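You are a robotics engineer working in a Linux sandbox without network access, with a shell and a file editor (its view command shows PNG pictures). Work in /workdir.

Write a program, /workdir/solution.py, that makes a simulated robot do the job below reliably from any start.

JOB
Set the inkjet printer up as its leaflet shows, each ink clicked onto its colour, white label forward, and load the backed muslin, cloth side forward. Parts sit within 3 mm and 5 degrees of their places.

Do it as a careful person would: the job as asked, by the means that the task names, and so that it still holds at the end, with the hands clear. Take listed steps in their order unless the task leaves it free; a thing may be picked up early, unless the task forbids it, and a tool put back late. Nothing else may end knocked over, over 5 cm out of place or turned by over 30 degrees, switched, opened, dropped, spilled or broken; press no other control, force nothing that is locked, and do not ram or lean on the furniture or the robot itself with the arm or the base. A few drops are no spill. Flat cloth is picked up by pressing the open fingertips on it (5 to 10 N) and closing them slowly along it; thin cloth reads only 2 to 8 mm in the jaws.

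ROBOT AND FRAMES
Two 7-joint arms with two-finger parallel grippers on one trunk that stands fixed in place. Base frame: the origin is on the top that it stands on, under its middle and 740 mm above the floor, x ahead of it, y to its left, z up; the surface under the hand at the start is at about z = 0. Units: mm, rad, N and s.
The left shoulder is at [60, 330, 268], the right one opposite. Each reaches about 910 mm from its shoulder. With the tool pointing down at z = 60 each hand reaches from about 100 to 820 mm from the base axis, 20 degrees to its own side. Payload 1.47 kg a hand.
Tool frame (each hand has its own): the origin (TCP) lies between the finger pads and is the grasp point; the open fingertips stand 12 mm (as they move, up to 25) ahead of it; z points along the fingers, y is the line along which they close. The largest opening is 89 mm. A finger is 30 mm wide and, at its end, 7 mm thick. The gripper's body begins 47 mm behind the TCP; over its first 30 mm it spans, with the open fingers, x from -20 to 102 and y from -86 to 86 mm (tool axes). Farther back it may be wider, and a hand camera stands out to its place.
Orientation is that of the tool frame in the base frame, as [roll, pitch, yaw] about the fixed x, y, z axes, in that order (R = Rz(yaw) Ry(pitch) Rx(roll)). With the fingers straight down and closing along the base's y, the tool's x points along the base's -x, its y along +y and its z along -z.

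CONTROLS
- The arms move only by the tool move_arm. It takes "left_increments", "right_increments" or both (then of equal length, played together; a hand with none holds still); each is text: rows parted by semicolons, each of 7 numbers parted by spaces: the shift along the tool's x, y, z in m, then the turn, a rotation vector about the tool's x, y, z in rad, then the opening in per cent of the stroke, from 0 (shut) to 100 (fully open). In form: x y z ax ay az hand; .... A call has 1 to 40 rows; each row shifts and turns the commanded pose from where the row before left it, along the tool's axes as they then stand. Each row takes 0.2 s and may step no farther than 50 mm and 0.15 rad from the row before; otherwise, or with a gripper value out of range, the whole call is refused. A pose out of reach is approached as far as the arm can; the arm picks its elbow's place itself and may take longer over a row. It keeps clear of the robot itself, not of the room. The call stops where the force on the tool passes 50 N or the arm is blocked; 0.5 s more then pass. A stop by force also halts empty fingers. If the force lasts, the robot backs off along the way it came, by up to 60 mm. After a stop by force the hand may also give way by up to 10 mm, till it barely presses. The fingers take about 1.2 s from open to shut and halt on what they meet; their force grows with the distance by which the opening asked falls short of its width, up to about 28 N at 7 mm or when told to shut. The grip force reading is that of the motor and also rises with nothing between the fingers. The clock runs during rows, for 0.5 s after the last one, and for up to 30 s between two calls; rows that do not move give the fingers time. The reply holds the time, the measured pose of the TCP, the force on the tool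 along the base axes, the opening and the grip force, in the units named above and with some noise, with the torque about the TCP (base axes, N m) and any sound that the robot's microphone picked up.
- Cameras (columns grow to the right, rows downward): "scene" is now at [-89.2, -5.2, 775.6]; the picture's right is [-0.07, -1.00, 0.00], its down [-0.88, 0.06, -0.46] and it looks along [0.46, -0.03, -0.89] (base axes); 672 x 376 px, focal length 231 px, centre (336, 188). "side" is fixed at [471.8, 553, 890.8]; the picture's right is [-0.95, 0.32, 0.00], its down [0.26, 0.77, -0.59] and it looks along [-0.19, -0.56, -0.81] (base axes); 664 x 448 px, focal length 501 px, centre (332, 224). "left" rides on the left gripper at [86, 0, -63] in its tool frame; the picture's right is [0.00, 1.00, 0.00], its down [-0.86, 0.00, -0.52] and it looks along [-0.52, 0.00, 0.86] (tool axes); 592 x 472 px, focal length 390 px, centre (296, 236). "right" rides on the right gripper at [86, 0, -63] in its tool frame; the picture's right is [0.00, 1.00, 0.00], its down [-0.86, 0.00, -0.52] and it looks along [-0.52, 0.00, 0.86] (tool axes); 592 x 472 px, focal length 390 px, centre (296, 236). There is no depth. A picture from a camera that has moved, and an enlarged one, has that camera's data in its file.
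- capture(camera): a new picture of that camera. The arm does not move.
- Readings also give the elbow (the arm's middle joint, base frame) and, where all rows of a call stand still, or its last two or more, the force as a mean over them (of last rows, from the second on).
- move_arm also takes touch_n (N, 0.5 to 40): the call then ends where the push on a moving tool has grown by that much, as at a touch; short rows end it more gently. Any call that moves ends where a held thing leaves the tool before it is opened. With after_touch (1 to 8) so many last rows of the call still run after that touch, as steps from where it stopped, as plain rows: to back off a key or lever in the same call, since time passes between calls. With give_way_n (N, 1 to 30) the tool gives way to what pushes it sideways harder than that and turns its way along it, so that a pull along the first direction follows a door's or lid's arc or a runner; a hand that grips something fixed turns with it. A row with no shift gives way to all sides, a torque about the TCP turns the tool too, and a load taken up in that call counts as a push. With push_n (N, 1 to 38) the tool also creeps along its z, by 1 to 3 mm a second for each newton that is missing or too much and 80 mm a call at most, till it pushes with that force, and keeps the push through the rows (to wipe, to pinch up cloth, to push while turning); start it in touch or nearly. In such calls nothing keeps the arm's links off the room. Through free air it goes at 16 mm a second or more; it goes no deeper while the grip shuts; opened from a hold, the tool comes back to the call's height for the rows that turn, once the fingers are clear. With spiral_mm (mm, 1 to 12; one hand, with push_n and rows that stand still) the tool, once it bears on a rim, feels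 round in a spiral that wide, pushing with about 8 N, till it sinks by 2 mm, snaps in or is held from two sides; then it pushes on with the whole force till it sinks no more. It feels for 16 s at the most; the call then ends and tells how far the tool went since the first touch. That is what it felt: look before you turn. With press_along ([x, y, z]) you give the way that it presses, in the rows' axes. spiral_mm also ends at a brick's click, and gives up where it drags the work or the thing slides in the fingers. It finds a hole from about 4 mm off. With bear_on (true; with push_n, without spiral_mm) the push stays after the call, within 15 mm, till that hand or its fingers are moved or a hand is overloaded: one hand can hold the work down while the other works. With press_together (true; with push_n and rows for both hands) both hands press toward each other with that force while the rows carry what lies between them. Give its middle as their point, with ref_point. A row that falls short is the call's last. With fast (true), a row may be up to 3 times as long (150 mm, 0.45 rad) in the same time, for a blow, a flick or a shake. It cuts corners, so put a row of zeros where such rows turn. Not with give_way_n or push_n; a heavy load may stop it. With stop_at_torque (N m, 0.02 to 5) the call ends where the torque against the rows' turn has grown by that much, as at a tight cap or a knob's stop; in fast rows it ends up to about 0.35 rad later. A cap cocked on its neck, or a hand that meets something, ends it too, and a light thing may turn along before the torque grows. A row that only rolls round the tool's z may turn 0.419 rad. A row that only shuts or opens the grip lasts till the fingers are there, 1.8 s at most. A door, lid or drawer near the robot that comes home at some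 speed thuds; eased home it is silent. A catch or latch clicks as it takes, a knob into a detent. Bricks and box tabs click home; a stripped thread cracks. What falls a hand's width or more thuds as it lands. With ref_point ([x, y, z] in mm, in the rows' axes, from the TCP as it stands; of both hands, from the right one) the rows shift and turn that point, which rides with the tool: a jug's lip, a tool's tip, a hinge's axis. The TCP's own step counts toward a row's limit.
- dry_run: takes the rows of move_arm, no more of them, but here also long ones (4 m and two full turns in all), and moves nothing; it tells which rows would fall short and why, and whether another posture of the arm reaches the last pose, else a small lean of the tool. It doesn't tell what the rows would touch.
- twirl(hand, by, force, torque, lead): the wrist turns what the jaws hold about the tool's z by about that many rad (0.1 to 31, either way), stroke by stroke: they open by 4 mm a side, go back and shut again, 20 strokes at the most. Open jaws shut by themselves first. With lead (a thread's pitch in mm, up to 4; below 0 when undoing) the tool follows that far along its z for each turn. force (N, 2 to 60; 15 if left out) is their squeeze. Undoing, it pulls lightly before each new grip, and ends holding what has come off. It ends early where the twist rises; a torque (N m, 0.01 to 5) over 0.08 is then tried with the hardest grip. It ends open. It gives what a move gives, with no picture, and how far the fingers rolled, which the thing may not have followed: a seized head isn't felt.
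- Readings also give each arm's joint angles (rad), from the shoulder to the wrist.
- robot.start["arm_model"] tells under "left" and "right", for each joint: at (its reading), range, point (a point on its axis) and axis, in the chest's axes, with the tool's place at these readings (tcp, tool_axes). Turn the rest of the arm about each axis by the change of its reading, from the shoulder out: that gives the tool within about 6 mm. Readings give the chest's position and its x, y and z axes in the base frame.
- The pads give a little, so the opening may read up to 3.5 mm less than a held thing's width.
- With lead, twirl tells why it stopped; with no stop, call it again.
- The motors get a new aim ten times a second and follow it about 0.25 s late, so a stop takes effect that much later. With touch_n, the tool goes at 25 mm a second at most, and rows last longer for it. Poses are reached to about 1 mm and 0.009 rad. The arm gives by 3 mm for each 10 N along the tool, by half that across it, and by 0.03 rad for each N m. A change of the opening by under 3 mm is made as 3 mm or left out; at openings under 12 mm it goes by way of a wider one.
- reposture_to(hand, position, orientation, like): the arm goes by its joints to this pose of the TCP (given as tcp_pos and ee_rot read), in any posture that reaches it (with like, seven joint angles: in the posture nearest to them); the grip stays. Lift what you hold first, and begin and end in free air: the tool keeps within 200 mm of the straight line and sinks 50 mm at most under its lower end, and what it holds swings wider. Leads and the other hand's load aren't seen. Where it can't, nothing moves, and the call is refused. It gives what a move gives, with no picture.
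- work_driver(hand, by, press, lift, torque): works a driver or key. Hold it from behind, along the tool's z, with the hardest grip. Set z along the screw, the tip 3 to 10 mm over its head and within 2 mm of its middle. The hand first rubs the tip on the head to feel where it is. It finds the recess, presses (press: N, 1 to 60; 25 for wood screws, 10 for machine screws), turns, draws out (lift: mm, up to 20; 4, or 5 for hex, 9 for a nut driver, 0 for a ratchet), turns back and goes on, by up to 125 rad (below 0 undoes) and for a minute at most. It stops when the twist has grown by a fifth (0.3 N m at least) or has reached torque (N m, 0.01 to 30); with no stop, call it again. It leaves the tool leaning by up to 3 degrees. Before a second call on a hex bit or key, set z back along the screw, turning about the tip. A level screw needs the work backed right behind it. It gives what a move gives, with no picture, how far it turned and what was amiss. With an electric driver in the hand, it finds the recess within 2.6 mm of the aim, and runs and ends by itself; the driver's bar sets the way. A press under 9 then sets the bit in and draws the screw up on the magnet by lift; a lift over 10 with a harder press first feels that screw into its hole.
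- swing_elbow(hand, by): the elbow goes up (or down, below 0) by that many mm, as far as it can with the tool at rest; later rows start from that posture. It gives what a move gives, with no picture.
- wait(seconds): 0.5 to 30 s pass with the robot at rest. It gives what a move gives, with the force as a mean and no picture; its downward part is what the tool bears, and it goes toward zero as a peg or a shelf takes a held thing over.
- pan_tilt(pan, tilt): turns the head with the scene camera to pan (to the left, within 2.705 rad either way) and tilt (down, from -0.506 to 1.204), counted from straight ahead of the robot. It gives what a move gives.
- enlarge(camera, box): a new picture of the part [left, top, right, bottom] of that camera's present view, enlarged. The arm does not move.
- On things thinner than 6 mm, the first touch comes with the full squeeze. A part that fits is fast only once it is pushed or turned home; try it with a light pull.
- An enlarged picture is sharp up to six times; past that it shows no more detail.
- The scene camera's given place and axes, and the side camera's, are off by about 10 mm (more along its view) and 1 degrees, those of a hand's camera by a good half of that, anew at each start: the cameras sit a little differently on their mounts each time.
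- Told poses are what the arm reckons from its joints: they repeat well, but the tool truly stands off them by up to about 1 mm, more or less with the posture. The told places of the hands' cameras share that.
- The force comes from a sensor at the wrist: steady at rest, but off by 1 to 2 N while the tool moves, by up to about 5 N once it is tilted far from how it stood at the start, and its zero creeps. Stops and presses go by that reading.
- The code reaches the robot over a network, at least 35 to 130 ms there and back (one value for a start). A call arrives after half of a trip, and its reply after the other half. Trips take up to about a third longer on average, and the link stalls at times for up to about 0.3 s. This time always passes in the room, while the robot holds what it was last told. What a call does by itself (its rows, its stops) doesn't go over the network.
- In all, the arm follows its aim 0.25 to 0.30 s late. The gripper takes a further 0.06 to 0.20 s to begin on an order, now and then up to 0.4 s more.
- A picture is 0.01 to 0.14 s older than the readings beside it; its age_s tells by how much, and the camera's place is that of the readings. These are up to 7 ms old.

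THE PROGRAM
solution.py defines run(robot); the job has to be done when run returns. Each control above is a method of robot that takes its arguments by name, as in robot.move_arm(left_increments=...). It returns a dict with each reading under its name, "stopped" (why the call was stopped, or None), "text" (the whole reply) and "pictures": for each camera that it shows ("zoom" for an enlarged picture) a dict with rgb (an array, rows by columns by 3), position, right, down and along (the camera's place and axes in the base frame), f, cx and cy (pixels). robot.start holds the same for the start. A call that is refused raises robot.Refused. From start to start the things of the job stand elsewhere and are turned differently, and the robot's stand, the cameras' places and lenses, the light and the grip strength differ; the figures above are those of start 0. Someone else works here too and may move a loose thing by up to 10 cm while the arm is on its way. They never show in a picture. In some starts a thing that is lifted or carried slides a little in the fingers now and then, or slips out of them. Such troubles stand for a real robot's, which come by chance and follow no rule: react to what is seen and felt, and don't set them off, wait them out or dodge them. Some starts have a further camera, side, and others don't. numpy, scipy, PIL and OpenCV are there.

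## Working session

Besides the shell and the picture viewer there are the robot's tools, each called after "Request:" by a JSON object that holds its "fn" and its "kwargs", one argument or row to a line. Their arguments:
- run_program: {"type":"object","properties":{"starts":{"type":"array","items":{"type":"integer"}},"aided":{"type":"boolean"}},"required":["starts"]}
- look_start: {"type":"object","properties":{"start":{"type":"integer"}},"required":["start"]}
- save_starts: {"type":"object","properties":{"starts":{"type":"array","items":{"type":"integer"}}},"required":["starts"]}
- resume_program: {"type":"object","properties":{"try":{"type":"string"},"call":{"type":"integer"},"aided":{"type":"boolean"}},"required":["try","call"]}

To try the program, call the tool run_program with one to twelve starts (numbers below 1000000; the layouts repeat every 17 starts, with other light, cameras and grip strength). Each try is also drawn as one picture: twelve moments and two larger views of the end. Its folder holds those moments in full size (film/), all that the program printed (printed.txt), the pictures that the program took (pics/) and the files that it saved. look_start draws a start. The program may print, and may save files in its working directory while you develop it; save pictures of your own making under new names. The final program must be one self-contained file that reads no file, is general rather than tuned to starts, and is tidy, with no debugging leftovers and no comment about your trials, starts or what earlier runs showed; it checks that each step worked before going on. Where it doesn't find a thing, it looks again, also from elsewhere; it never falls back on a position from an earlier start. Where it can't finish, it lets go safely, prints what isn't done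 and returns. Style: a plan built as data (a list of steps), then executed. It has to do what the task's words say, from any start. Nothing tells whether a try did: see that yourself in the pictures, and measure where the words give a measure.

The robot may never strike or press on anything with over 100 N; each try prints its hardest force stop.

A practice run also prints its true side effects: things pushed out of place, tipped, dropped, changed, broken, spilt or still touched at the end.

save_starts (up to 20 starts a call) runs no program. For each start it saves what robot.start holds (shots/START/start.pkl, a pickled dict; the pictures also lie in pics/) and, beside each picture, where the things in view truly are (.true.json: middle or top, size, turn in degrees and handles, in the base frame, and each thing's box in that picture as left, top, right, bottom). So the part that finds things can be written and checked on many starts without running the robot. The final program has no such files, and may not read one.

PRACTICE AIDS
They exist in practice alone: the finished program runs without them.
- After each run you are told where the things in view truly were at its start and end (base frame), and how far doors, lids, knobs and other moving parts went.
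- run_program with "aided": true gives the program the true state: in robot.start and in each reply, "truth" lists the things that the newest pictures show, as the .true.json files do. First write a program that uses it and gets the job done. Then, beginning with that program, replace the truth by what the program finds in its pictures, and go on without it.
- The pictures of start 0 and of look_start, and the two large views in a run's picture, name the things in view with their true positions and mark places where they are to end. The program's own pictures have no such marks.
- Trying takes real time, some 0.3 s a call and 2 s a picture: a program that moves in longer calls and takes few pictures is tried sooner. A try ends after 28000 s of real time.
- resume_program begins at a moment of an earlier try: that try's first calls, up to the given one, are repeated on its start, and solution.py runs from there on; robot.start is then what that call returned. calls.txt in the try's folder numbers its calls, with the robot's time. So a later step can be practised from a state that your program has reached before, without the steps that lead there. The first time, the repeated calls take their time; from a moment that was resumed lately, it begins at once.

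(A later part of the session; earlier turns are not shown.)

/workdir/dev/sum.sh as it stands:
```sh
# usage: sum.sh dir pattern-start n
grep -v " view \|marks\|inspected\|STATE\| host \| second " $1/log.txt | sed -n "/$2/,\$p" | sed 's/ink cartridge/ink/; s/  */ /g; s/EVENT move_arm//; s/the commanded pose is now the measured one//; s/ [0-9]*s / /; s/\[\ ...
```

Request:
{"fn": "run_program", "kwargs": {
  "starts": [68,69,70,71,72,73,74,75,76,77,78,79]
}}

```text
start 68: the program ran to its end; ended at 1841 s after 1259 calls; force stops 0; side effects: none; picture: runs/038_start68/film.png
truly, at the start (base frame, mm): inkjet printer middle [305.0, -24.0, 48.0], turned 2.0 degrees; feed roller middle [436.0, -334.0, 22.0], turned -95.0 degrees; waste ink pad middle [154.0, -418.0, 22.0], turned -153.0 degrees; print head middle [370.0, -288.0, 17.0], turned -95.0 degrees; printer cover middle [282.0, 264.0, 16.0], turned -91.0 degrees; sheet support middle [445.0, 261.0, 59.0], turned -91.0 degrees; backed muslin sheet middle [398.0, 262.0, 80.0], turned -91.0 degrees; black ink cartridge middle [306.0, -252.0, 26.0], turned -95.0 degrees; grey ink cartridge middle [239.0, -246.0, 26.0], turned -95.0 degrees; blue ink cartridge middle [291.0, -283.0, 13.0], turned 62.0 degrees; pink ink cartridge middle [254.0, -473.0, 7.0], turned -66.0 degrees; yellow ink cartridge middle [294.0, -391.0, 26.0], turned -95.0 degrees; red ink cartridge middle [222.0, -373.0, 13.0], turned 95.0 degrees; green t-shirt middle [326.0, -612.0, 32.0], its own corners (two of the hem, then the upper outer ends) [[330.0, -691.0, 1.0], [322.0, -619.0, 1.0], [424.0, -563.0, 1.0], [249.0, -667.0, 1.0]], the middle of its top edge [348.0, -528.0, 5.0], 20% lying open; printer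 cover board middle [340.0, 263.0, 17.0], turned -91.0 degrees; printer leaflet middle [605.0, -342.0, 133.0], turned -90.0 degrees
truly, at the end (base frame, mm): inkjet printer middle [305.0, -24.0, 48.0], turned 2.0 degrees; feed roller middle [305.0, -2.0, 66.0], turned 2.0 degrees; waste ink pad middle [379.0, -57.0, 56.0], turned -178.0 degrees; print head middle [271.0, -61.0, 48.0], turned 2.0 degrees; printer cover middle [305.0, -40.0, 100.0], turned 2.0 degrees; sheet support middle [303.0, 60.0, 121.0], turned 2.0 degrees; backed muslin sheet middle [303.0, 42.0, 124.0], turned 2.0 degrees; black ink cartridge middle [226.0, -63.0, 62.0], turned 2.0 degrees; grey ink cartridge middle [244.0, -62.0, 62.0], turned 1.0 degrees; blue ink cartridge middle [262.0, -61.0, 62.0], turned 2.0 degrees; pink ink cartridge middle [280.0, -61.0, 62.0], turned 1.0 degrees; yellow ink cartridge middle [298.0, -60.0, 62.0], turned 2.0 degrees; red ink cartridge middle [316.0, -60.0, 62.0], turned 2.0 degrees; green t-shirt middle [326.0, -612.0, 32.0], its own corners (two of the hem, then the upper outer ends) [[330.0, -691.0, 1.0], [322.0, -619.0, 1.0], [424.0, -563.0, 1.0], [249.0, -667.0, 1.0]], the middle of its top edge [348.0, -528.0, 5.0], 20% lying open; ink tank board middle [331.0, -324.0, 15.0], turned -95.0 degrees
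All steps are done.

start 69: the program ran to its end; ended at 1769 s after 1210 calls; force stops 0; side effects: none; picture: runs/038_start69/film.png
truly, at the start (base frame, mm): inkjet printer middle [280.0, 166.0, 48.0], turned -90.0 degrees; feed roller middle [444.0, -126.0, 22.0], turned -89.0 degrees; waste ink pad middle [247.0, -130.0, 28.0], turned -8.0 degrees; print head middle [374.0, -88.0, 17.0], turned -89.0 degrees; printer cover middle [277.0, 470.0, 16.0], turned -90.0 degrees; sheet support middle [440.0, 470.0, 59.0], turned -90.0 degrees; backed muslin sheet middle [392.0, 470.0, 80.0], turned -90.0 degrees; black ink cartridge middle [306.0, -59.0, 26.0], turned -89.0 degrees; grey ink cartridge middle [170.0, -52.0, 7.0], turned -56.0 degrees; blue ink cartridge middle [308.0, -129.0, 26.0], turned -89.0 degrees; pink ink cartridge middle [121.0, -213.0, 7.0], turned 129.0 degrees; yellow ink cartridge middle [351.0, -209.0, 13.0], turned 19.0 degrees; red ink cartridge middle [239.0, -198.0, 13.0], turned 87.0 degrees; ink tank board middle [340.0, -129.0, 15.0], turned -89.0 degrees; printer leaflet middle [615.0, -152.0, 133.0], turned -90.0 degrees; printer cover board middle [335.0, 470.0, 17.0], turned -90.0 degrees
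truly, at the end (base frame, mm): inkjet printer middle [280.0, 166.0, 48.0], turned -90.0 degrees; feed roller middle [301.0, 166.0, 66.0], turned -90.0 degrees; waste ink pad middle [243.0, 94.0, 56.0], turned -90.0 degrees; print head middle [243.0, 201.0, 48.0], turned -90.0 degrees; printer cover middle [263.0, 166.0, 100.0], turned 90.0 degrees; sheet support middle [364.0, 166.0, 121.0], turned 90.0 degrees; backed muslin sheet middle [346.0, 165.0, 124.0], turned -90.0 degrees; black ink cartridge middle [243.0, 246.0, 62.0], turned -90.0 degrees; grey ink cartridge middle [243.0, 228.0, 62.0], turned -90.0 degrees; blue ink cartridge middle [243.0, 210.0, 62.0], turned -90.0 degrees; yellow ink cartridge middle [243.0, 174.0, 62.0], turned -90.0 degrees; red ink cartridge middle [243.0, 156.0, 62.0], turned -90.0 degrees; green t-shirt middle [326.0, -412.0, 32.0], its own corners (two of the hem, then the upper outer ends) [[331.0, -491.0, 1.0], [322.0, -419.0, 1.0], [424.0, -362.0, 1.0], [249.0, -467.0, 1.0]], the middle of its top edge [348.0, -328.0, 5.0], 20% lying open; printer cover board middle [335.0, 470.0, 17.0], turned -90.0 degrees
All steps are done.

start 70: the program ran to its end; ended at 1663 s after 1130 calls; force stops 0; side effects: none; picture: runs/038_start70/film.png
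truly, at the start (base frame, mm): inkjet printer middle [321.0, -27.0, 48.0], turned -85.0 degrees; feed roller middle [440.0, -330.0, 22.0], turned -90.0 degrees; waste ink pad middle [370.0, -400.0, 28.0], turned -90.0 degrees; print head middle [370.0, -290.0, 17.0], turned -90.0 degrees; printer cover middle [282.0, 272.0, 16.0], turned -91.0 degrees; sheet support middle [445.0, 269.0, 59.0], turned -91.0 degrees; backed muslin sheet middle [397.0, 270.0, 80.0], turned -91.0 degrees; black ink cartridge middle [303.0, -260.0, 26.0], turned -90.0 degrees; grey ink cartridge middle [151.0, -414.0, 7.0], turned 4.0 degrees; blue ink cartridge middle [303.0, -330.0, 26.0], turned -90.0 degrees; pink ink cartridge middle [293.0, -474.0, 20.0], turned 95.0 degrees; yellow ink cartridge middle [257.0, -371.0, 13.0], turned -21.0 degrees; red ink cartridge middle [232.0, -258.0, 13.0], turned 82.0 degrees; ink tank board middle [335.0, -330.0, 15.0], turned -90.0 degrees; printer leaflet middle [607.0, -331.0, 133.0], turned -92.0 degrees; printer cover board middle [340.0, 271.0, 17.0], turned -91.0 degrees
truly, at the end (base frame, mm): inkjet printer middle [321.0, -27.0, 48.0], turned -85.0 degrees; feed roller middle [343.0, -25.0, 66.0], turned -84.0 degrees; waste ink pad middle [293.0, -102.0, 56.0], turned -85.0 degrees; print head middle [282.0, 4.0, 48.0], turned -85.0 degrees; printer cover middle [305.0, -29.0, 100.0], turned 95.0 degrees; sheet support middle [405.0, -20.0, 121.0], turned -85.0 degrees; backed muslin sheet middle [387.0, -20.0, 124.0], turned -85.0 degrees; black ink cartridge middle [277.0, 49.0, 62.0], turned -84.0 degrees; grey ink cartridge middle [279.0, 31.0, 62.0], turned -84.0 degrees; blue ink cartridge middle [281.0, 13.0, 62.0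], turned -84.0 degrees; pink ink cartridge middle [283.0, -5.0, 62.0], turned -85.0 degrees; yellow ink cartridge middle [284.0, -23.0, 62.0], turned -84.0 degrees; red ink cartridge middle [286.0, -41.0, 62.0], turned -85.0 degrees; green t-shirt middle [326.0, -612.0, 32.0], its own corners (two of the hem, then the upper outer ends) [[331.0, -691.0, 1.0], [322.0, -619.0, 1.0], [424.0, -562.0, 1.0], [249.0, -667.0, 1.0]], the middle of its top edge [348.0, -528.0, 5.0], 20% lying open; ink tank board middle [335.0, -330.0, 15.0], turned -90.0 degrees
All steps are done.

start 71: the program ran to its end; ended at 1726 s after 1152 calls; force stops 1, the hardest at 50 N; side effects: none; picture: runs/038_start71/film.png
truly, at the start (base frame, mm): inkjet printer middle [298.0, 161.0, 48.0], turned -91.0 degrees; feed roller middle [440.0, -130.0, 22.0], turned -90.0 degrees; waste ink pad middle [370.0, -200.0, 28.0], turned -90.0 degrees; print head middle [370.0, -90.0, 17.0], turned -90.0 degrees; printer cover middle [277.0, 470.0, 16.0], turned -90.0 degrees; sheet support middle [440.0, 470.0, 59.0], turned -90.0 degrees; backed muslin sheet middle [392.0, 470.0, 80.0], turned -90.0 degrees; black ink cartridge middle [303.0, -60.0, 26.0], turned -90.0 degrees; grey ink cartridge middle [102.0, -52.0, 7.0], turned 92.0 degrees; blue ink cartridge middle [307.0, -177.0, 13.0], turned -9.0 degrees; pink ink cartridge middle [254.0, -140.0, 13.0], turned 9.0 degrees; yellow ink cartridge middle [171.0, -232.0, 7.0], turned -129.0 degrees; red ink cartridge middle [234.0, -70.0, 13.0], turned 96.0 degrees; printer leaflet middle [599.0, -85.0, 133.0], turned -87.0 degrees; ink tank board middle [335.0, -130.0, 15.0], turned -90.0 degrees; printer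 cover board middle [335.0, 470.0, 17.0], turned -90.0 degrees
truly, at the end (base frame, mm): inkjet printer middle [298.0, 161.0, 48.0], turned -91.0 degrees; feed roller middle [320.0, 160.0, 66.0], turned -91.0 degrees; waste ink pad middle [261.0, 90.0, 56.0], turned -91.0 degrees; print head middle [262.0, 196.0, 48.0], turned -91.0 degrees; printer cover middle [281.0, 161.0, 100.0], turned 89.0 degrees; sheet support middle [383.0, 159.0, 121.0], turned 89.0 degrees; backed muslin sheet middle [364.0, 160.0, 124.0], turned -91.0 degrees; black ink cartridge middle [263.0, 241.0, 62.0], turned -91.0 degrees; grey ink cartridge middle [263.0, 223.0, 62.0], turned -91.0 degrees; blue ink cartridge middle [263.0, 205.0, 62.0], turned -91.0 degrees; pink ink cartridge middle [262.0, 187.0, 62.0], turned -91.0 degrees; yellow ink cartridge middle [262.0, 169.0, 62.0], turned -91.0 degrees; red ink cartridge middle [262.0, 151.0, 62.0], turned -91.0 degrees; green t-shirt middle [326.0, -412.0, 32.0], its own corners (two of the hem, then the upper outer ends) [[331.0, -491.0, 1.0], [322.0, -419.0, 1.0], [424.0, -362.0, 1.0], [249.0, -467.0, 1.0]], the middle of its top edge [348.0, -328.0, 5.0], 20% lying open; printer cover board middle [335.0, 470.0, 17.0], turned -90.0 degrees
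All steps are done.

start 72: the program ran to its end; ended at 3047 s after 2210 calls; force stops 0; side effects: none; picture: runs/038_start72/film.png
truly, at the start (base frame, mm): inkjet printer middle [338.0, -40.0, 48.0], turned -88.0 degrees; feed roller middle [440.0, -330.0, 22.0], turned -90.0 degrees; waste ink pad middle [369.0, -421.0, 28.0], turned -139.0 degrees; print head middle [370.0, -290.0, 17.0], turned -90.0 degrees; printer cover middle [278.0, 268.0, 16.0], turned -89.0 degrees; sheet support middle [441.0, 270.0, 59.0], turned -89.0 degrees; backed muslin sheet middle [394.0, 269.0, 80.0], turned -89.0 degrees; black ink cartridge middle [313.0, -250.0, 13.0], turned -157.0 degrees; grey ink cartridge middle [233.0, -288.0, 13.0], turned -72.0 degrees; blue ink cartridge middle [303.0, -330.0, 26.0], turned -90.0 degrees; pink ink cartridge middle [109.0, -503.0, 7.0], turned -44.0 degrees; yellow ink cartridge middle [280.0, -429.0, 13.0], turned 103.0 degrees; red ink cartridge middle [232.0, -395.0, 13.0], turned 21.0 degrees; printer leaflet middle [590.0, -351.0, 133.0], turned -89.0 degrees; green t-shirt middle [326.0, -612.0, 32.0], its own corners (two of the hem, then the upper outer ends) [[331.0, -691.0, 1.0], [322.0, -619.0, 1.0], [424.0, -562.0, 1.0], [249.0, -667.0, 1.0]], the middle of its top edge [348.0, -528.0, 5.0], 20% lying open; ink tank board middle [335.0, -330.0, 15.0], turned -90.0 degrees
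truly, at the end (base frame, mm): inkjet printer middle [338.0, -40.0, 48.0], turned -88.0 degrees; feed roller middle [360.0, -40.0, 66.0], turned -88.0 degrees; waste ink pad middle [305.0, -113.0, 56.0], turned 92.0 degrees; print head middle [300.0, -7.0, 48.0], turned -88.0 degrees; printer cover middle [321.0, -41.0, 100.0], turned 92.0 degrees; sheet support middle [422.0, -37.0, 121.0], turned 93.0 degrees; backed muslin sheet middle [404.0, -39.0, 124.0], turned -87.0 degrees; black ink cartridge middle [299.0, 38.0, 62.0], turned -88.0 degrees; grey ink cartridge middle [299.0, 20.0, 62.0], turned -87.0 degrees; blue ink cartridge middle [300.0, 2.0, 62.0], turned -87.0 degrees; pink ink cartridge middle [301.0, -16.0, 62.0], turned -88.0 degrees; yellow ink cartridge middle [301.0, -34.0, 62.0], turned -87.0 degrees; red ink cartridge middle [302.0, -52.0, 62.0], turned -87.0 degrees; green t-shirt middle [326.0, -612.0, 32.0], its own corners (two of the hem, then the upper outer ends) [[331.0, -691.0, 1.0], [322.0, -619.0, 1.0], [424.0, -562.0, 1.0], [249.0, -667.0, 1.0]], the middle of its top edge [348.0, -528.0, 5.0], 20% lying open; ink tank board middle [333.0, -330.0, 15.0], turned -90.0 degrees
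All steps are done.

start 73: the program ran to its end; ended at 2049 s after 1374 calls; force stops 0; side effects: none; picture: runs/038_start73/film.png
truly, at the start (base frame, mm): inkjet printer middle [307.0, 48.0, 48.0], turned -14.0 degrees; feed roller middle [440.0, -230.0, 22.0], turned -90.0 degrees; waste ink pad middle [232.0, -322.0, 28.0], turned -109.0 degrees; print head middle [370.0, -190.0, 17.0], turned -90.0 degrees; printer cover middle [276.0, 367.0, 16.0], turned -96.0 degrees; sheet support middle [438.0, 351.0, 59.0], turned -96.0 degrees; backed muslin sheet middle [391.0, 356.0, 80.0], turned -96.0 degrees; black ink cartridge middle [269.0, -176.0, 13.0], turned -58.0 degrees; grey ink cartridge middle [213.0, -237.0, 26.0], turned -9.0 degrees; blue ink cartridge middle [292.0, -260.0, 13.0], turned 88.0 degrees; pink ink cartridge middle [246.0, -256.0, 13.0], turned -10.0 degrees; yellow ink cartridge middle [328.0, -321.0, 13.0], turned 88.0 degrees; red ink cartridge middle [64.0, -224.0, 7.0], turned -87.0 degrees; ink tank board middle [335.0, -230.0, 15.0], turned -90.0 degrees; printer leaflet middle [609.0, -189.0, 133.0], turned -92.0 degrees; printer cover board middle [334.0, 362.0, 17.0], turned -96.0 degrees
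truly, at the end (base frame, mm): inkjet printer middle [307.0, 48.0, 48.0], turned -14.0 degrees; feed roller middle [312.0, 70.0, 66.0], turned -14.0 degrees; waste ink pad middle [367.0, -5.0, 56.0], turned -14.0 degrees; print head middle [264.0, 22.0, 48.0], turned -14.0 degrees; printer cover middle [303.0, 32.0, 100.0], turned -14.0 degrees; sheet support middle [327.0, 131.0, 121.0], turned 166.0 degrees; backed muslin sheet middle [323.0, 112.0, 124.0], turned -14.0 degrees; black ink cartridge middle [220.0, 33.0, 62.0], turned -14.0 degrees; grey ink cartridge middle [238.0, 28.0, 62.0], turned -14.0 degrees; blue ink cartridge middle [255.0, 24.0, 62.0], turned -15.0 degrees; pink ink cartridge middle [272.0, 19.0, 62.0], turned -14.0 degrees; yellow ink cartridge middle [290.0, 15.0, 62.0], turned -14.0 degrees; red ink cartridge middle [307.0, 10.0, 62.0], turned -14.0 degrees; green t-shirt middle [326.0, -512.0, 32.0], its own corners (two of the hem, then the upper outer ends) [[330.0, -591.0, 1.0], [322.0, -519.0, 1.0], [424.0, -463.0, 1.0], [249.0, -567.0, 1.0]], the middle of its top edge [348.0, -428.0, 5.0], 20% lying open; printer cover board middle [334.0, 362.0, 17.0], turned -96.0 degrees
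All steps are done.

start 74: the program ran to its end; ended at 1754 s after 1180 calls; force stops 0; side effects: none; picture: runs/038_start74/film.png
truly, at the start (base frame, mm): inkjet printer middle [257.0, -179.0, 48.0], turned -85.0 degrees; feed roller middle [390.0, -480.0, 22.0], turned -90.0 degrees; waste ink pad middle [320.0, -550.0, 28.0], turned -90.0 degrees; print head middle [300.0, -459.0, 17.0], turned -180.0 degrees; printer cover middle [227.0, 120.0, 16.0], turned -90.0 degrees; sheet support middle [390.0, 120.0, 59.0], turned -90.0 degrees; backed muslin sheet middle [342.0, 120.0, 80.0], turned -90.0 degrees; black ink cartridge middle [253.0, -410.0, 26.0], turned -90.0 degrees; grey ink cartridge middle [160.0, -433.0, 26.0], turned -2.0 degrees; blue ink cartridge middle [238.0, -525.0, 13.0], turned -28.0 degrees; pink ink cartridge middle [189.0, -565.0, 13.0], turned 0.0 degrees; yellow ink cartridge middle [188.0, -501.0, 13.0], turned 66.0 degrees; red ink cartridge middle [83.0, -616.0, 7.0], turned -102.0 degrees; green t-shirt middle [276.0, -762.0, 32.0], its own corners (two of the hem, then the upper outer ends) [[280.0, -841.0, 1.0], [272.0, -769.0, 1.0], [374.0, -713.0, 1.0], [199.0, -817.0, 1.0]], the middle of its top edge [298.0, -678.0, 5.0], 20% lying open; printer cover board middle [285.0, 120.0, 17.0], turned -90.0 degrees; ink tank board middle [285.0, -480.0, 15.0], turned -90.0 degrees
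truly, at the end (base frame, mm): inkjet printer middle [257.0, -179.0, 48.0], turned -85.0 degrees; feed roller middle [279.0, -177.0, 66.0], turned -85.0 degrees; waste ink pad middle [228.0, -254.0, 56.0], turned -85.0 degrees; print head middle [218.0, -148.0, 48.0], turned -85.0 degrees; printer cover middle [240.0, -181.0, 100.0], turned -85.0 degrees; sheet support middle [341.0, -171.0, 121.0], turned 95.0 degrees; backed muslin sheet middle [323.0, -173.0, 124.0], turned -85.0 degrees; black ink cartridge middle [213.0, -103.0, 62.0], turned -84.0 degrees; grey ink cartridge middle [215.0, -121.0, 62.0], turned -84.0 degrees; blue ink cartridge middle [217.0, -139.0, 62.0], turned -84.0 degrees; pink ink cartridge middle [218.0, -157.0, 62.0], turned -85.0 degrees; yellow ink cartridge middle [220.0, -175.0, 62.0], turned -84.0 degrees; red ink cartridge middle [222.0, -193.0, 62.0], turned -85.0 degrees; ink tank board middle [285.0, -480.0, 15.0], turned -90.0 degrees; printer leaflet middle [547.0, -462.0, 133.0], turned -93.0 degrees
All steps are done.

start 75: the program ran to its end; ended at 2396 s after 1592 calls; force stops 1, the hardest at 50 N; side effects: none; picture: runs/038_start75/film.png
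truly, at the start (base frame, mm): inkjet printer middle [311.0, 148.0, 48.0], turned -174.0 degrees; feed roller middle [460.0, -130.0, 22.0], turned -90.0 degrees; waste ink pad middle [202.0, -295.0, 22.0], turned -94.0 degrees; print head middle [390.0, -90.0, 17.0], turned -90.0 degrees; printer cover middle [285.0, 453.0, 16.0], turned -82.0 degrees; sheet support middle [446.0, 475.0, 59.0], turned -82.0 degrees; backed muslin sheet middle [399.0, 469.0, 80.0], turned -82.0 degrees; black ink cartridge middle [338.0, -67.0, 13.0], turned -9.0 degrees; grey ink cartridge middle [77.0, -183.0, 7.0], turned -35.0 degrees; blue ink cartridge middle [323.0, -130.0, 26.0], turned -90.0 degrees; pink ink cartridge middle [293.0, -170.0, 13.0], turned 30.0 degrees; yellow ink cartridge middle [365.0, -222.0, 13.0], turned 0.0 degrees; red ink cartridge middle [88.0, -54.0, 7.0], turned 130.0 degrees; printer leaflet middle [609.0, -150.0, 133.0], turned -91.0 degrees; ink tank board middle [355.0, -130.0, 15.0], turned -90.0 degrees; printer cover board middle [342.0, 461.0, 17.0], turned -82.0 degrees
truly, at the end (base frame, mm): inkjet printer middle [311.0, 148.0, 48.0], turned -174.0 degrees; feed roller middle [313.0, 126.0, 66.0], turned -174.0 degrees; waste ink pad middle [237.0, 177.0, 56.0], turned -174.0 degrees; print head middle [342.0, 187.0, 48.0], turned -175.0 degrees; printer cover middle [310.0, 164.0, 100.0], turned -174.0 degrees; sheet support middle [320.0, 64.0, 121.0], turned -174.0 degrees; backed muslin sheet middle [318.0, 82.0, 124.0], turned -175.0 degrees; grey ink cartridge middle [369.0, 190.0, 62.0], turned -175.0 degrees; blue ink cartridge middle [351.0, 188.0, 62.0], turned -175.0 degrees; pink ink cartridge middle [333.0, 186.0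, 62.0], turned -175.0 degrees; yellow ink cartridge middle [316.0, 185.0, 62.0], turned -175.0 degrees; red ink cartridge middle [298.0, 184.0, 63.0], turned -175.0 degrees; green t-shirt middle [326.0, -412.0, 32.0], its own corners (two of the hem, then the upper outer ends) [[330.0, -491.0, 1.0], [322.0, -419.0, 1.0], [424.0, -363.0, 1.0], [249.0, -467.0, 1.0]], the middle of its top edge [348.0, -328.0, 5.0], 20% lying open; printer cover board middle [342.0, 461.0, 17.0], turned -82.0 degrees
All steps are done.

start 76: the program ran to its end; ended at 2092 s after 1376 calls; force stops 0; side effects: none; picture: runs/038_start76/film.png
truly, at the start (base frame, mm): inkjet printer middle [269.0, 112.0, 48.0], turned -89.0 degrees; feed roller middle [390.0, -180.0, 22.0], turned -90.0 degrees; waste ink pad middle [298.0, -263.0, 28.0], turned -169.0 degrees; print head middle [320.0, -140.0, 17.0], turned -90.0 degrees; printer cover middle [227.0, 420.0, 16.0], turned -90.0 degrees; sheet support middle [390.0, 420.0, 59.0], turned -90.0 degrees; backed muslin sheet middle [342.0, 420.0, 80.0], turned -90.0 degrees; black ink cartridge middle [253.0, -110.0, 26.0], turned -90.0 degrees; grey ink cartridge middle [237.0, -267.0, 13.0], turned 76.0 degrees; blue ink cartridge middle [253.0, -180.0, 26.0], turned -90.0 degrees; pink ink cartridge middle [179.0, -270.0, 13.0], turned -140.0 degrees; yellow ink cartridge middle [18.0, -213.0, 7.0], turned 34.0 degrees; red ink cartridge middle [178.0, -113.0, 13.0], turned 134.0 degrees; printer leaflet middle [548.0, -186.0, 133.0], turned -87.0 degrees; ink tank board middle [285.0, -180.0, 15.0], turned -90.0 degrees; printer cover board middle [285.0, 420.0, 17.0], turned -90.0 degrees
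truly, at the end (base frame, mm): inkjet printer middle [269.0, 112.0, 48.0], turned -89.0 degrees; feed roller middle [291.0, 113.0, 66.0], turned -89.0 degrees; waste ink pad middle [234.0, 40.0, 56.0], turned 91.0 degrees; print head middle [233.0, 147.0, 48.0], turned -89.0 degrees; printer cover middle [252.0, 112.0, 100.0], turned 91.0 degrees; sheet support middle [353.0, 113.0, 121.0], turned 91.0 degrees; backed muslin sheet middle [335.0, 113.0, 124.0], turned -89.0 degrees; black ink cartridge middle [233.0, 192.0, 62.0], turned -89.0 degrees; grey ink cartridge middle [233.0, 174.0, 62.0], turned -89.0 degrees; blue ink cartridge middle [233.0, 156.0, 62.0], turned -89.0 degrees; pink ink cartridge middle [233.0, 138.0, 62.0], turned -89.0 degrees; yellow ink cartridge middle [234.0, 120.0, 62.0], turned -89.0 degrees; red ink cartridge middle [234.0, 102.0, 62.0], turned -89.0 degrees; green t-shirt middle [276.0, -462.0, 32.0], its own corners (two of the hem, then the upper outer ends) [[281.0, -541.0, 1.0], [272.0, -469.0, 1.0], [374.0, -413.0, 1.0], [199.0, -517.0, 1.0]], the middle of its top edge [298.0, -378.0, 5.0], 20% lying open; printer cover board middle [285.0, 420.0, 17.0], turned -90.0 degrees
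All steps are done.

start 77: the program ran to its end; ended at 1863 s after 1282 calls; force stops 2, the hardest at 50 N; side effects: none; picture: runs/038_start77/film.png
truly, at the start (base frame, mm): inkjet printer middle [322.0, 155.0, 48.0], turned 11.0 degrees; feed roller middle [440.0, -130.0, 22.0], turned -90.0 degrees; waste ink pad middle [370.0, -200.0, 28.0], turned -90.0 degrees; print head middle [384.0, -100.0, 17.0], turned 88.0 degrees; printer cover middle [285.0, 441.0, 16.0], turned -93.0 degrees; sheet support middle [448.0, 432.0, 59.0], turned -93.0 degrees; backed muslin sheet middle [400.0, 435.0, 80.0], turned -93.0 degrees; black ink cartridge middle [303.0, -60.0, 26.0], turned -90.0 degrees; grey ink cartridge middle [263.0, -299.0, 7.0], turned -84.0 degrees; blue ink cartridge middle [306.0, -101.0, 13.0], turned 41.0 degrees; pink ink cartridge middle [81.0, -220.0, 7.0], turned 59.0 degrees; yellow ink cartridge middle [238.0, -210.0, 13.0], turned 41.0 degrees; red ink cartridge middle [239.0, -107.0, 13.0], turned 71.0 degrees; ink tank board middle [335.0, -130.0, 15.0], turned -90.0 degrees; printer leaflet middle [603.0, -161.0, 133.0], turned -89.0 degrees; printer cover board middle [343.0, 438.0, 17.0], turned -93.0 degrees
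truly, at the end (base frame, mm): inkjet printer middle [322.0, 155.0, 48.0], turned 11.0 degrees; feed roller middle [318.0, 176.0, 66.0], turned 11.0 degrees; waste ink pad middle [399.0, 134.0, 56.0], turned 12.0 degrees; print head middle [294.0, 113.0, 48.0], turned 11.0 degrees; printer cover middle [325.0, 138.0, 100.0], turned 11.0 degrees; sheet support middle [305.0, 237.0, 121.0], turned -169.0 degrees; backed muslin sheet middle [309.0, 220.0, 124.0], turned 11.0 degrees; black ink cartridge middle [250.0, 104.0, 62.0], turned 11.0 degrees; grey ink cartridge middle [268.0, 108.0, 62.0], turned 11.0 degrees; blue ink cartridge middle [285.0, 111.0, 62.0], turned 11.0 degrees; pink ink cartridge middle [303.0, 115.0, 62.0], turned 11.0 degrees; yellow ink cartridge middle [321.0, 118.0, 62.0], turned 11.0 degrees; red ink cartridge middle [338.0, 122.0, 62.0], turned 11.0 degrees; green t-shirt middle [326.0, -412.0, 32.0], its own corners (two of the hem, then the upper outer ends) [[331.0, -491.0, 1.0], [322.0, -419.0, 1.0], [424.0, -362.0, 1.0], [249.0, -467.0, 1.0]], the middle of its top edge [348.0, -328.0, 5.0], 20% lying open; printer cover board middle [343.0, 438.0, 17.0], turned -93.0 degrees
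All steps are done.

start 78: the program ran to its end; ended at 2406 s after 1641 calls; force stops 0; side effects: none; picture: runs/038_start78/film.png
truly, at the start (base frame, mm): inkjet printer middle [267.0, 31.0, 48.0], turned 165.0 degrees; feed roller middle [392.0, -270.0, 22.0], turned -89.0 degrees; waste ink pad middle [325.0, -342.0, 28.0], turned -88.0 degrees; print head middle [322.0, -232.0, 17.0], turned -88.0 degrees; printer cover middle [227.0, 320.0, 16.0], turned -90.0 degrees; sheet support middle [390.0, 320.0, 59.0], turned -90.0 degrees; backed muslin sheet middle [342.0, 320.0, 80.0], turned -90.0 degrees; black ink cartridge middle [254.0, -203.0, 26.0], turned -88.0 degrees; grey ink cartridge middle [44.0, -194.0, 7.0], turned -3.0 degrees; blue ink cartridge middle [256.0, -273.0, 26.0], turned -88.0 degrees; pink ink cartridge middle [265.0, -345.0, 13.0], turned 44.0 degrees; yellow ink cartridge middle [195.0, -242.0, 13.0], turned 46.0 degrees; red ink cartridge middle [199.0, -364.0, 13.0], turned -13.0 degrees; green t-shirt middle [276.0, -562.0, 32.0], its own corners (two of the hem, then the upper outer ends) [[280.0, -641.0, 1.0], [272.0, -569.0, 1.0], [374.0, -513.0, 1.0], [199.0, -617.0, 1.0]], the middle of its top edge [298.0, -478.0, 5.0], 20% lying open; printer cover board middle [285.0, 320.0, 17.0], turned -90.0 degrees
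truly, at the end (base frame, mm): inkjet printer middle [267.0, 31.0, 48.0], turned 165.0 degrees; feed roller middle [262.0, 10.0, 66.0], turned 165.0 degrees; waste ink pad middle [206.0, 84.0, 56.0], turned 165.0 degrees; print head middle [310.0, 58.0, 48.0], turned 166.0 degrees; printer cover middle [272.0, 48.0, 100.0], turned 165.0 degrees; sheet support middle [246.0, -50.0, 121.0], turned -14.0 degrees; backed muslin sheet middle [250.0, -32.0, 124.0], turned 166.0 degrees; black ink cartridge middle [354.0, 46.0, 62.0], turned 166.0 degrees; grey ink cartridge middle [336.0, 51.0, 62.0], turned 166.0 degrees; blue ink cartridge middle [319.0, 55.0, 62.0], turned 165.0 degrees; pink ink cartridge middle [301.0, 60.0, 62.0], turned 165.0 degrees; yellow ink cartridge middle [284.0, 64.0, 62.0], turned 166.0 degrees; red ink cartridge middle [267.0, 69.0, 62.0], turned 166.0 degrees; green t-shirt middle [276.0, -562.0, 32.0], its own corners (two of the hem, then the upper outer ends) [[280.0, -641.0, 1.0], [272.0, -569.0, 1.0], [374.0, -513.0, 1.0], [199.0, -617.0, 1.0]], the middle of its top edge [298.0, -478.0, 5.0], 20% lying open; printer cover board middle [285.0, 320.0, 17.0], turned -90.0 degrees
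All steps are done.

start 79: the program ran to its end; ended at 2676 s after 1732 calls; force stops 0; side effects: none; picture: runs/038_start79/film.png
truly, at the start (base frame, mm): inkjet printer middle [225.0, 28.0, 48.0], turned -93.0 degrees; feed roller middle [390.0, -280.0, 22.0], turned -90.0 degrees; waste ink pad middle [255.0, -432.0, 22.0], turned 173.0 degrees; print head middle [320.0, -240.0, 17.0], turned -90.0 degrees; printer cover middle [227.0, 320.0, 16.0], turned -90.0 degrees; sheet support middle [390.0, 320.0, 59.0], turned -90.0 degrees; backed muslin sheet middle [342.0, 320.0, 80.0], turned -90.0 degrees; black ink cartridge middle [216.0, -203.0, 13.0], turned -51.0 degrees; grey ink cartridge middle [239.0, -346.0, 13.0], turned 121.0 degrees; blue ink cartridge middle [238.0, -257.0, 13.0], turned 84.0 degrees; pink ink cartridge middle [108.0, -456.0, 7.0], turned 111.0 degrees; yellow ink cartridge middle [196.0, -461.0, 7.0], turned 96.0 degrees; red ink cartridge middle [194.0, -333.0, 13.0], turned 10.0 degrees; printer leaflet middle [559.0, -251.0, 133.0], turned -92.0 degrees; ink tank board middle [285.0, -280.0, 15.0], turned -90.0 degrees; green t-shirt middle [276.0, -562.0, 32.0], its own corners (two of the hem, then the upper outer ends) [[281.0, -641.0, 1.0], [272.0, -569.0, 1.0], [374.0, -513.0, 1.0], [199.0, -617.0, 1.0]], the middle of its top edge [298.0, -478.0, 5.0], 20% lying open
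truly, at the end (base frame, mm): inkjet printer middle [225.0, 28.0, 48.0], turned -93.0 degrees; feed roller middle [247.0, 26.0, 66.0], turned -93.0 degrees; waste ink pad middle [186.0, -42.0, 56.0], turned -93.0 degrees; print head middle [191.0, 65.0, 48.0], turned -93.0 degrees; printer cover middle [209.0, 29.0, 100.0], turned -93.0 degrees; sheet support middle [309.0, 24.0, 121.0], turned -93.0 degrees; backed muslin sheet middle [291.0, 23.0, 124.0], turned -93.0 degrees; black ink cartridge middle [194.0, 110.0, 62.0], turned -93.0 degrees; grey ink cartridge middle [193.0, 92.0, 62.0], turned -93.0 degrees; blue ink cartridge middle [192.0, 74.0, 62.0], turned -93.0 degrees; pink ink cartridge middle [191.0, 56.0, 62.0], turned -93.0 degrees; yellow ink cartridge middle [190.0, 38.0, 62.0], turned -93.0 degrees; red ink cartridge middle [189.0, 20.0, 62.0], turned -93.0 degrees; green t-shirt middle [276.0, -562.0, 32.0], its own corners (two of the hem, then the upper outer ends) [[281.0, -641.0, 1.0], [272.0, -569.0, 1.0], [374.0, -513.0, 1.0], [199.0, -617.0, 1.0]], the middle of its top edge [298.0, -478.0, 5.0], 20% lying open; printer cover board middle [286.0, 320.0, 17.0], turned -90.0 degrees
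All steps are done.
```

```bash
cd /workdir && ls runs/038_start68 | grep -v "^o[0-9]\|^state" ; for d in runs/038_*; do echo "== $d: $(tail -1 $d/log.txt)"; grep "PRINT\|EVENT\|REFUSED\|CRASH\|BARRED\|followed" $d/log.txt | grep -v "All steps" | sed 's/the commanded pose is now the measured one//' | cut -c1-150 | head -14; done
```

```text
calls.txt
film
film.png
log.txt
moves.txt
pics
printed.txt
solution.py
== runs/038_start68: 1257 1841s END cpu 174.55 MB 407
327 485s PRINT print head: the fingers met something on their way to the print head
568 809s EVENT move_arm stopped in row 29 (left hand): the force on the tool changed by as much as was asked; the commanded pose now lies on the row's
627 908s EVENT move_arm stopped in row 30 (left hand): the force on the tool changed by as much as was asked; the commanded pose now lies on the row's
683 996s EVENT move_arm stopped in row 24 (right hand): the force on the tool changed by as much as was asked; the commanded pose now lies on the row'
708 1034s REFUSED reposture_to it found no way there; nothing moved
772 1133s EVENT move_arm stopped in row 29 (right hand): the force on the tool changed by as much as was asked; the commanded pose now lies on the row
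935 1357s EVENT move_arm stopped in row 30 (right hand): the force on the tool changed by as much as was asked; the commanded pose now lies on the row
960 1394s REFUSED reposture_to it found no way there; nothing moved
1041 1518s EVENT move_arm stopped in row 31 (left hand): the force on the tool changed by as much as was asked; the commanded pose now lies on the row
1069 1560s EVENT move_arm stopped in row 3 (right hand): the held thing left the tool;  thud
1069 1560s PRINT cover: the cover slipped out of the fingers
== runs/038_start69: 1209 1770s END cpu 162.76 MB 325
227 347s PRINT waste pad: the waste pad is no longer where it was
419 623s EVENT move_arm None snap
475 708s EVENT move_arm None snap
629 923s EVENT move_arm None snap
697 1021s REFUSED reposture_to it found no way there; nothing moved
787 1156s EVENT move_arm None snap
916 1347s EVENT move_arm None snap
1044 1533s EVENT move_arm None snap
== runs/038_start70: 1128 1663s END cpu 141.79 MB 331
372 549s EVENT move_arm stopped in row 25 (left hand): the force on the tool changed by as much as was asked; the commanded pose now lies on the row's
438 647s EVENT move_arm stopped in row 28 (left hand): the force on the tool changed by as much as was asked; the commanded pose now lies on the row's
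528 778s EVENT move_arm stopped in row 30 (right hand): the force on the tool changed by as much as was asked; the commanded pose now lies on the row'
556 824s REFUSED reposture_to it found no way there; nothing moved
677 1005s EVENT move_arm stopped in row 32 (right hand): the force on the tool changed by as much as was asked; the commanded pose now lies on the row
795 1177s EVENT move_arm stopped in row 32 (right hand): the force on the tool changed by as much as was asked; the commanded pose now lies on the row
821 1216s REFUSED reposture_to it found no way there; nothing moved
932 1376s EVENT move_arm stopped in row 32 (left hand): the force on the tool changed by as much as was asked; the commanded pose now lies on the row'
== runs/038_start71: 1152 1726s END cpu 148.12 MB 335
377 570s EVENT move_arm None snap
538 813s EVENT move_arm None snap
657 988s EVENT move_arm None snap
751 1131s EVENT move_arm None snap
900 1346s EVENT move_arm stopped in row 26 (right hand): the force on the tool passed its limit at 50 N (the readings are from after the stop);  snap
993 1490s EVENT move_arm None snap
== runs/038_start72: 2210 3047s END cpu 250.12 MB 448
286 432s PRINT print head: the printer is no longer where it was
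345 515s PRINT print head: the printer is no longer where it was
347 519s EVENT reposture_to stopped (left hand): the held thing left the tool;  thud
468 698s EVENT move_arm stopped in row 29 (left hand): the force on the tool changed by as much as was asked; the commanded pose now lies on the row's
568 838s EVENT move_arm stopped in row 5 (left hand): the held thing left the tool;  None
568 838s PRINT black ink: the ink cartridge slipped out of the fingers
798 1116s PRINT black ink: the black ink does not go into its seat
898 1254s EVENT move_arm stopped in row 22 (right hand): the force on the tool changed by as much as was asked; the commanded pose now lies on the row
1028 1441s EVENT move_arm stopped in row 32 (right hand): the force on the tool changed by as much as was asked; the commanded pose now lies on the ro
1165 1643s EVENT move_arm stopped in row 33 (left hand): the force on the tool changed by as much as was asked; the commanded pose now lies on the row
1300 1835s EVENT move_arm stopped in row 29 (right hand): the force on the tool changed by as much as was asked; the commanded pose now lies on the ro
1312 1852s plan plan_regrasp right 11.90 (221.8,-404.4,33.3|42/120) (340.3,-325.0,39.5|0/150) BARRED
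1406 1977s EVENT reposture_to stopped (right hand): the held thing left the tool;  thud
1406 1977s PRINT red ink: the ink cartridge slipped out of the fingers
== runs/038_start73: 1374 2049s END cpu 190.48 MB 457
504 750s EVENT move_arm stopped in row 25 (left hand): the force on the tool changed by as much as was asked; the commanded pose now lies on the row's
653 969s EVENT move_arm stopped in row 28 (left hand): the force on the tool changed by as much as was asked; the commanded pose now lies on the row's
723 1070s PRINT blue ink: the ink cartridge slipped out of the fingers
803 1196s EVENT move_arm stopped in row 26 (left hand): the force on the tool changed by as much as was asked; the commanded pose now lies on the row'
934 1396s EVENT move_arm stopped in row 31 (left hand): the force on the tool changed by as much as was asked; the commanded pose now lies on the row'
1068 1598s EVENT move_arm stopped in row 32 (left hand): the force on the tool changed by as much as was asked; the commanded pose now lies on the row
1186 1775s EVENT move_arm stopped in row 31 (left hand): the force on the tool changed by as much as was asked; the commanded pose now lies on the row
== runs/038_start74: 1180 1754s END cpu 151.97 MB 335
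344 521s PRINT black ink: the spot was not free
453 678s EVENT move_arm stopped in row 30 (left hand): the force on the tool changed by as much as was asked; the commanded pose now lies on the row's
576 854s EVENT move_arm stopped in row 31 (left hand): the force on the tool changed by as much as was asked; the commanded pose now lies on the row's
709 1051s EVENT move_arm stopped in row 28 (right hand): the force on the tool changed by as much as was asked; the commanded pose now lies on the row
797 1185s EVENT move_arm stopped in row 25 (right hand): the force on the tool changed by as much as was asked; the commanded pose now lies on the row
885 1314s EVENT move_arm stopped in row 28 (right hand): the force on the tool changed by as much as was asked; the commanded pose now lies on the row
1006 1491s EVENT move_arm stopped in row 27 (right hand): the force on the tool changed by as much as was asked; the commanded pose now lies on the ro
== runs/038_start75: 1589 2396s END cpu 194.41 MB 434
248 390s REFUSED reposture_to it found no way there; nothing moved
427 662s EVENT move_arm stopped in row 27 (left hand): the force on the tool changed by as much as was asked; the commanded pose now lies on the row's
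540 828s EVENT move_arm stopped in row 28 (left hand): the force on the tool changed by as much as was asked; the commanded pose now lies on the row's
688 1043s EVENT move_arm stopped in row 29 (left hand): the force on the tool changed by as much as was asked; the commanded pose now lies on the row'
964 1465s EVENT move_arm stopped in row 29 (left hand): the force on the tool changed by as much as was asked; the commanded pose now lies on the row'
992 1508s REFUSED reposture_to it found no way there; nothing moved
1085 1656s EVENT move_arm stopped in row 29 (left hand): the force on the tool changed by as much as was asked; the commanded pose now lies on the row
1101 1683s REFUSED reposture_to it found no way there; nothing moved
1149 1755s EVENT move_arm stopped in row 5 (right hand): the held thing left the tool;  None
1149 1755s PRINT red ink: the ink cartridge slipped out of the fingers
1284 1956s EVENT move_arm stopped in row 30 (right hand): the force on the tool passed its limit at 50 N (the readings are from after the stop);  snap
1500 2263s EVENT move_arm stopped in row 5 (left hand): the held thing left the tool;  None
1500 2263s PRINT muslin sheet: the muslin sheet slipped out of the fingers
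== runs/038_start76: 1368 2092s END cpu 206.60 MB 338
137 251s REFUSED reposture_to it found no way there; nothing moved
145 269s REFUSED reposture_to it found no way there; nothing moved
153 288s REFUSED reposture_to it found no way there; nothing moved
467 723s EVENT move_arm None snap
522 808s EVENT move_arm stopped in row 25 (left hand): the force on the tool changed by as much as was asked; the commanded pose now lies on the row's
668 1016s EVENT move_arm None snap
699 1066s REFUSED reposture_to it found no way there; nothing moved
764 1172s EVENT move_arm stopped in row 30 (left hand): the force on the tool changed by as much as was asked; the commanded pose now lies on the row'
795 1222s PRINT yellow ink: the fingers missed the ink cartridge
818 1267s REFUSED reposture_to it found no way there; nothing moved
826 1286s REFUSED reposture_to it found no way there; nothing moved
883 1367s REFUSED reposture_to it found no way there; nothing moved
1012 1557s EVENT move_arm None snap
1043 1607s REFUSED reposture_to it found no way there; nothing moved
== runs/038_start77: 1281 1863s END cpu 172.29 MB 328
364 543s EVENT move_arm stopped in row 30 (right hand): the force on the tool changed by as much as was asked; the commanded pose now lies on the row'
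395 591s REFUSED reposture_to it found no way there; nothing moved
483 718s EVENT move_arm stopped in row 27 (right hand): the force on the tool passed its limit at 50 N (the readings are from after the stop);  snap
513 769s PRINT blue ink: the fingers missed the ink cartridge
680 1004s EVENT move_arm None snap
868 1275s EVENT move_arm stopped in row 31 (right hand): the force on the tool changed by as much as was asked; the commanded pose now lies on the row
1009 1475s EVENT move_arm stopped in row 29 (right hand): the force on the tool passed its limit at 50 N (the readings are from after the stop);  snap
1122 1637s EVENT move_arm stopped in row 29 (left hand): the force on the tool changed by as much as was asked; the commanded pose now lies on the row
== runs/038_start78: 1637 2406s END cpu 194.84 MB 335
392 594s EVENT move_arm stopped in row 29 (left hand): the force on the tool changed by as much as was asked; the commanded pose now lies on the row's
465 699s EVENT move_arm stopped in row 27 (left hand): the force on the tool changed by as much as was asked; the commanded pose now lies on the row's
494 750s REFUSED reposture_to it found no way there; nothing moved
569 876s EVENT move_arm stopped in row 32 (left hand): the force on the tool changed by as much as was asked; the commanded pose now lies on the row's
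630 963s REFUSED reposture_to it found no way there; nothing moved
699 1078s EVENT move_arm stopped in row 29 (left hand): the force on the tool changed by as much as was asked; the commanded pose now lies on the row'
823 1265s EVENT move_arm stopped in row 29 (left hand): the force on the tool changed by as much as was asked; the commanded pose now lies on the row'
852 1315s REFUSED reposture_to it found no way there; nothing moved
853 1315s PRINT red ink: the left arm refused a move: it found no way there; nothing moved
908 1378s followed printer (297.7,24.2,0.0|165/0) (266.5,32.1,-0.0|165/0)
1052 1593s REFUSED reposture_to it found no way there; nothing moved
1102 1671s PRINT red ink: something is in the way of the red ink
1130 1712s followed printer (266.6,32.5,0.0|166/0) (296.7,24.1,0.0|166/0)
1292 1933s EVENT move_arm stopped in row 31 (left hand): the force on the tool changed by as much as was asked; the commanded pose now lies on the row
== runs/038_start79: 1729 2676s END cpu 253.37 MB 450
693 1075s EVENT move_arm stopped in row 29 (right hand): the force on the tool changed by as much as was asked; the commanded pose now lies on the row
722 1126s REFUSED reposture_to it found no way there; nothing moved
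802 1252s EVENT move_arm stopped in row 31 (right hand): the force on the tool changed by as much as was asked; the commanded pose now lies on the row
897 1402s EVENT move_arm stopped in row 29 (left hand): the force on the tool changed by as much as was asked; the commanded pose now lies on the row'
990 1544s EVENT move_arm stopped in row 29 (left hand): the force on the tool changed by as much as was asked; the commanded pose now lies on the row'
1017 1588s REFUSED reposture_to it found no way there; nothing moved
1168 1829s EVENT move_arm stopped in row 25 (left hand): the force on the tool changed by as much as was asked; the commanded pose now lies on the row
1481 2290s REFUSED reposture_to it found no way there; nothing moved
1545 2399s EVENT move_arm stopped in row 31 (left hand): the force on the tool changed by as much as was asked; the commanded pose now lies on the row
```

```bash
cd /workdir && ls runs/038_start68/film | head -30; ls runs/038_start68/pics | head -5; for d in runs/038_*; do echo "== $d"; grep "PRINT\|CRASH\|followed\|left the tool" $d/log.txt | grep -v "All steps" | cut -c1-110; done
```

```text
00_0s.png
01_52s.png
02_109s.png
03_214s.png
04_299s.png
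05_463s.png
06_635s.png
07_924s.png
08_1085s.png
09_1336s.png
10_1563s.png
11_1841s.png
000_left.json
000_left.png
000_right.json
000_right.png
000_scene.json
== runs/038_start68
327 485s PRINT print head: the fingers met something on their way to the print head
1069 1560s EVENT move_arm stopped in row 3 (right hand): the held thing left the tool; the commanded pose is n
1069 1560s PRINT cover: the cover slipped out of the fingers
== runs/038_start69
227 347s PRINT waste pad: the waste pad is no longer where it was
== runs/038_start70
== runs/038_start71
== runs/038_start72
286 432s PRINT print head: the printer is no longer where it was
345 515s PRINT print head: the printer is no longer where it was
347 519s EVENT reposture_to stopped (left hand): the held thing left the tool; the commanded pose is now the m
568 838s EVENT move_arm stopped in row 5 (left hand): the held thing left the tool; the commanded pose is now 
568 838s PRINT black ink: the ink cartridge slipped out of the fingers
798 1116s PRINT black ink: the black ink does not go into its seat
1406 1977s EVENT reposture_to stopped (right hand): the held thing left the tool; the commanded pose is now th
1406 1977s PRINT red ink: the ink cartridge slipped out of the fingers
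1483 2084s PRINT red ink: the ink cartridge is no longer where it was
1802 2481s PRINT cover: the cover does not go into its seat
2019 2763s PRINT sheet support: the printer is no longer where it was
== runs/038_start73
723 1070s PRINT blue ink: the ink cartridge slipped out of the fingers
== runs/038_start74
344 521s PRINT black ink: the spot was not free
== runs/038_start75
1149 1755s EVENT move_arm stopped in row 5 (right hand): the held thing left the tool; the commanded pose is n
1149 1755s PRINT red ink: the ink cartridge slipped out of the fingers
1500 2263s EVENT move_arm stopped in row 5 (left hand): the held thing left the tool; the commanded pose is no
1500 2263s PRINT muslin sheet: the muslin sheet slipped out of the fingers
== runs/038_start76
795 1222s PRINT yellow ink: the fingers missed the ink cartridge
1137 1753s PRINT cover: the right arm cannot come down to the cover
== runs/038_start77
513 769s PRINT blue ink: the fingers missed the ink cartridge
== runs/038_start78
853 1315s PRINT red ink: the left arm refused a move: it found no way there; nothing moved
908 1378s followed printer (297.7,24.2,0.0|165/0) (266.5,32.1,-0.0|165/0)
1102 1671s PRINT red ink: something is in the way of the red ink
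1130 1712s followed printer (266.6,32.5,0.0|166/0) (296.7,24.1,0.0|166/0)
== runs/038_start79
```

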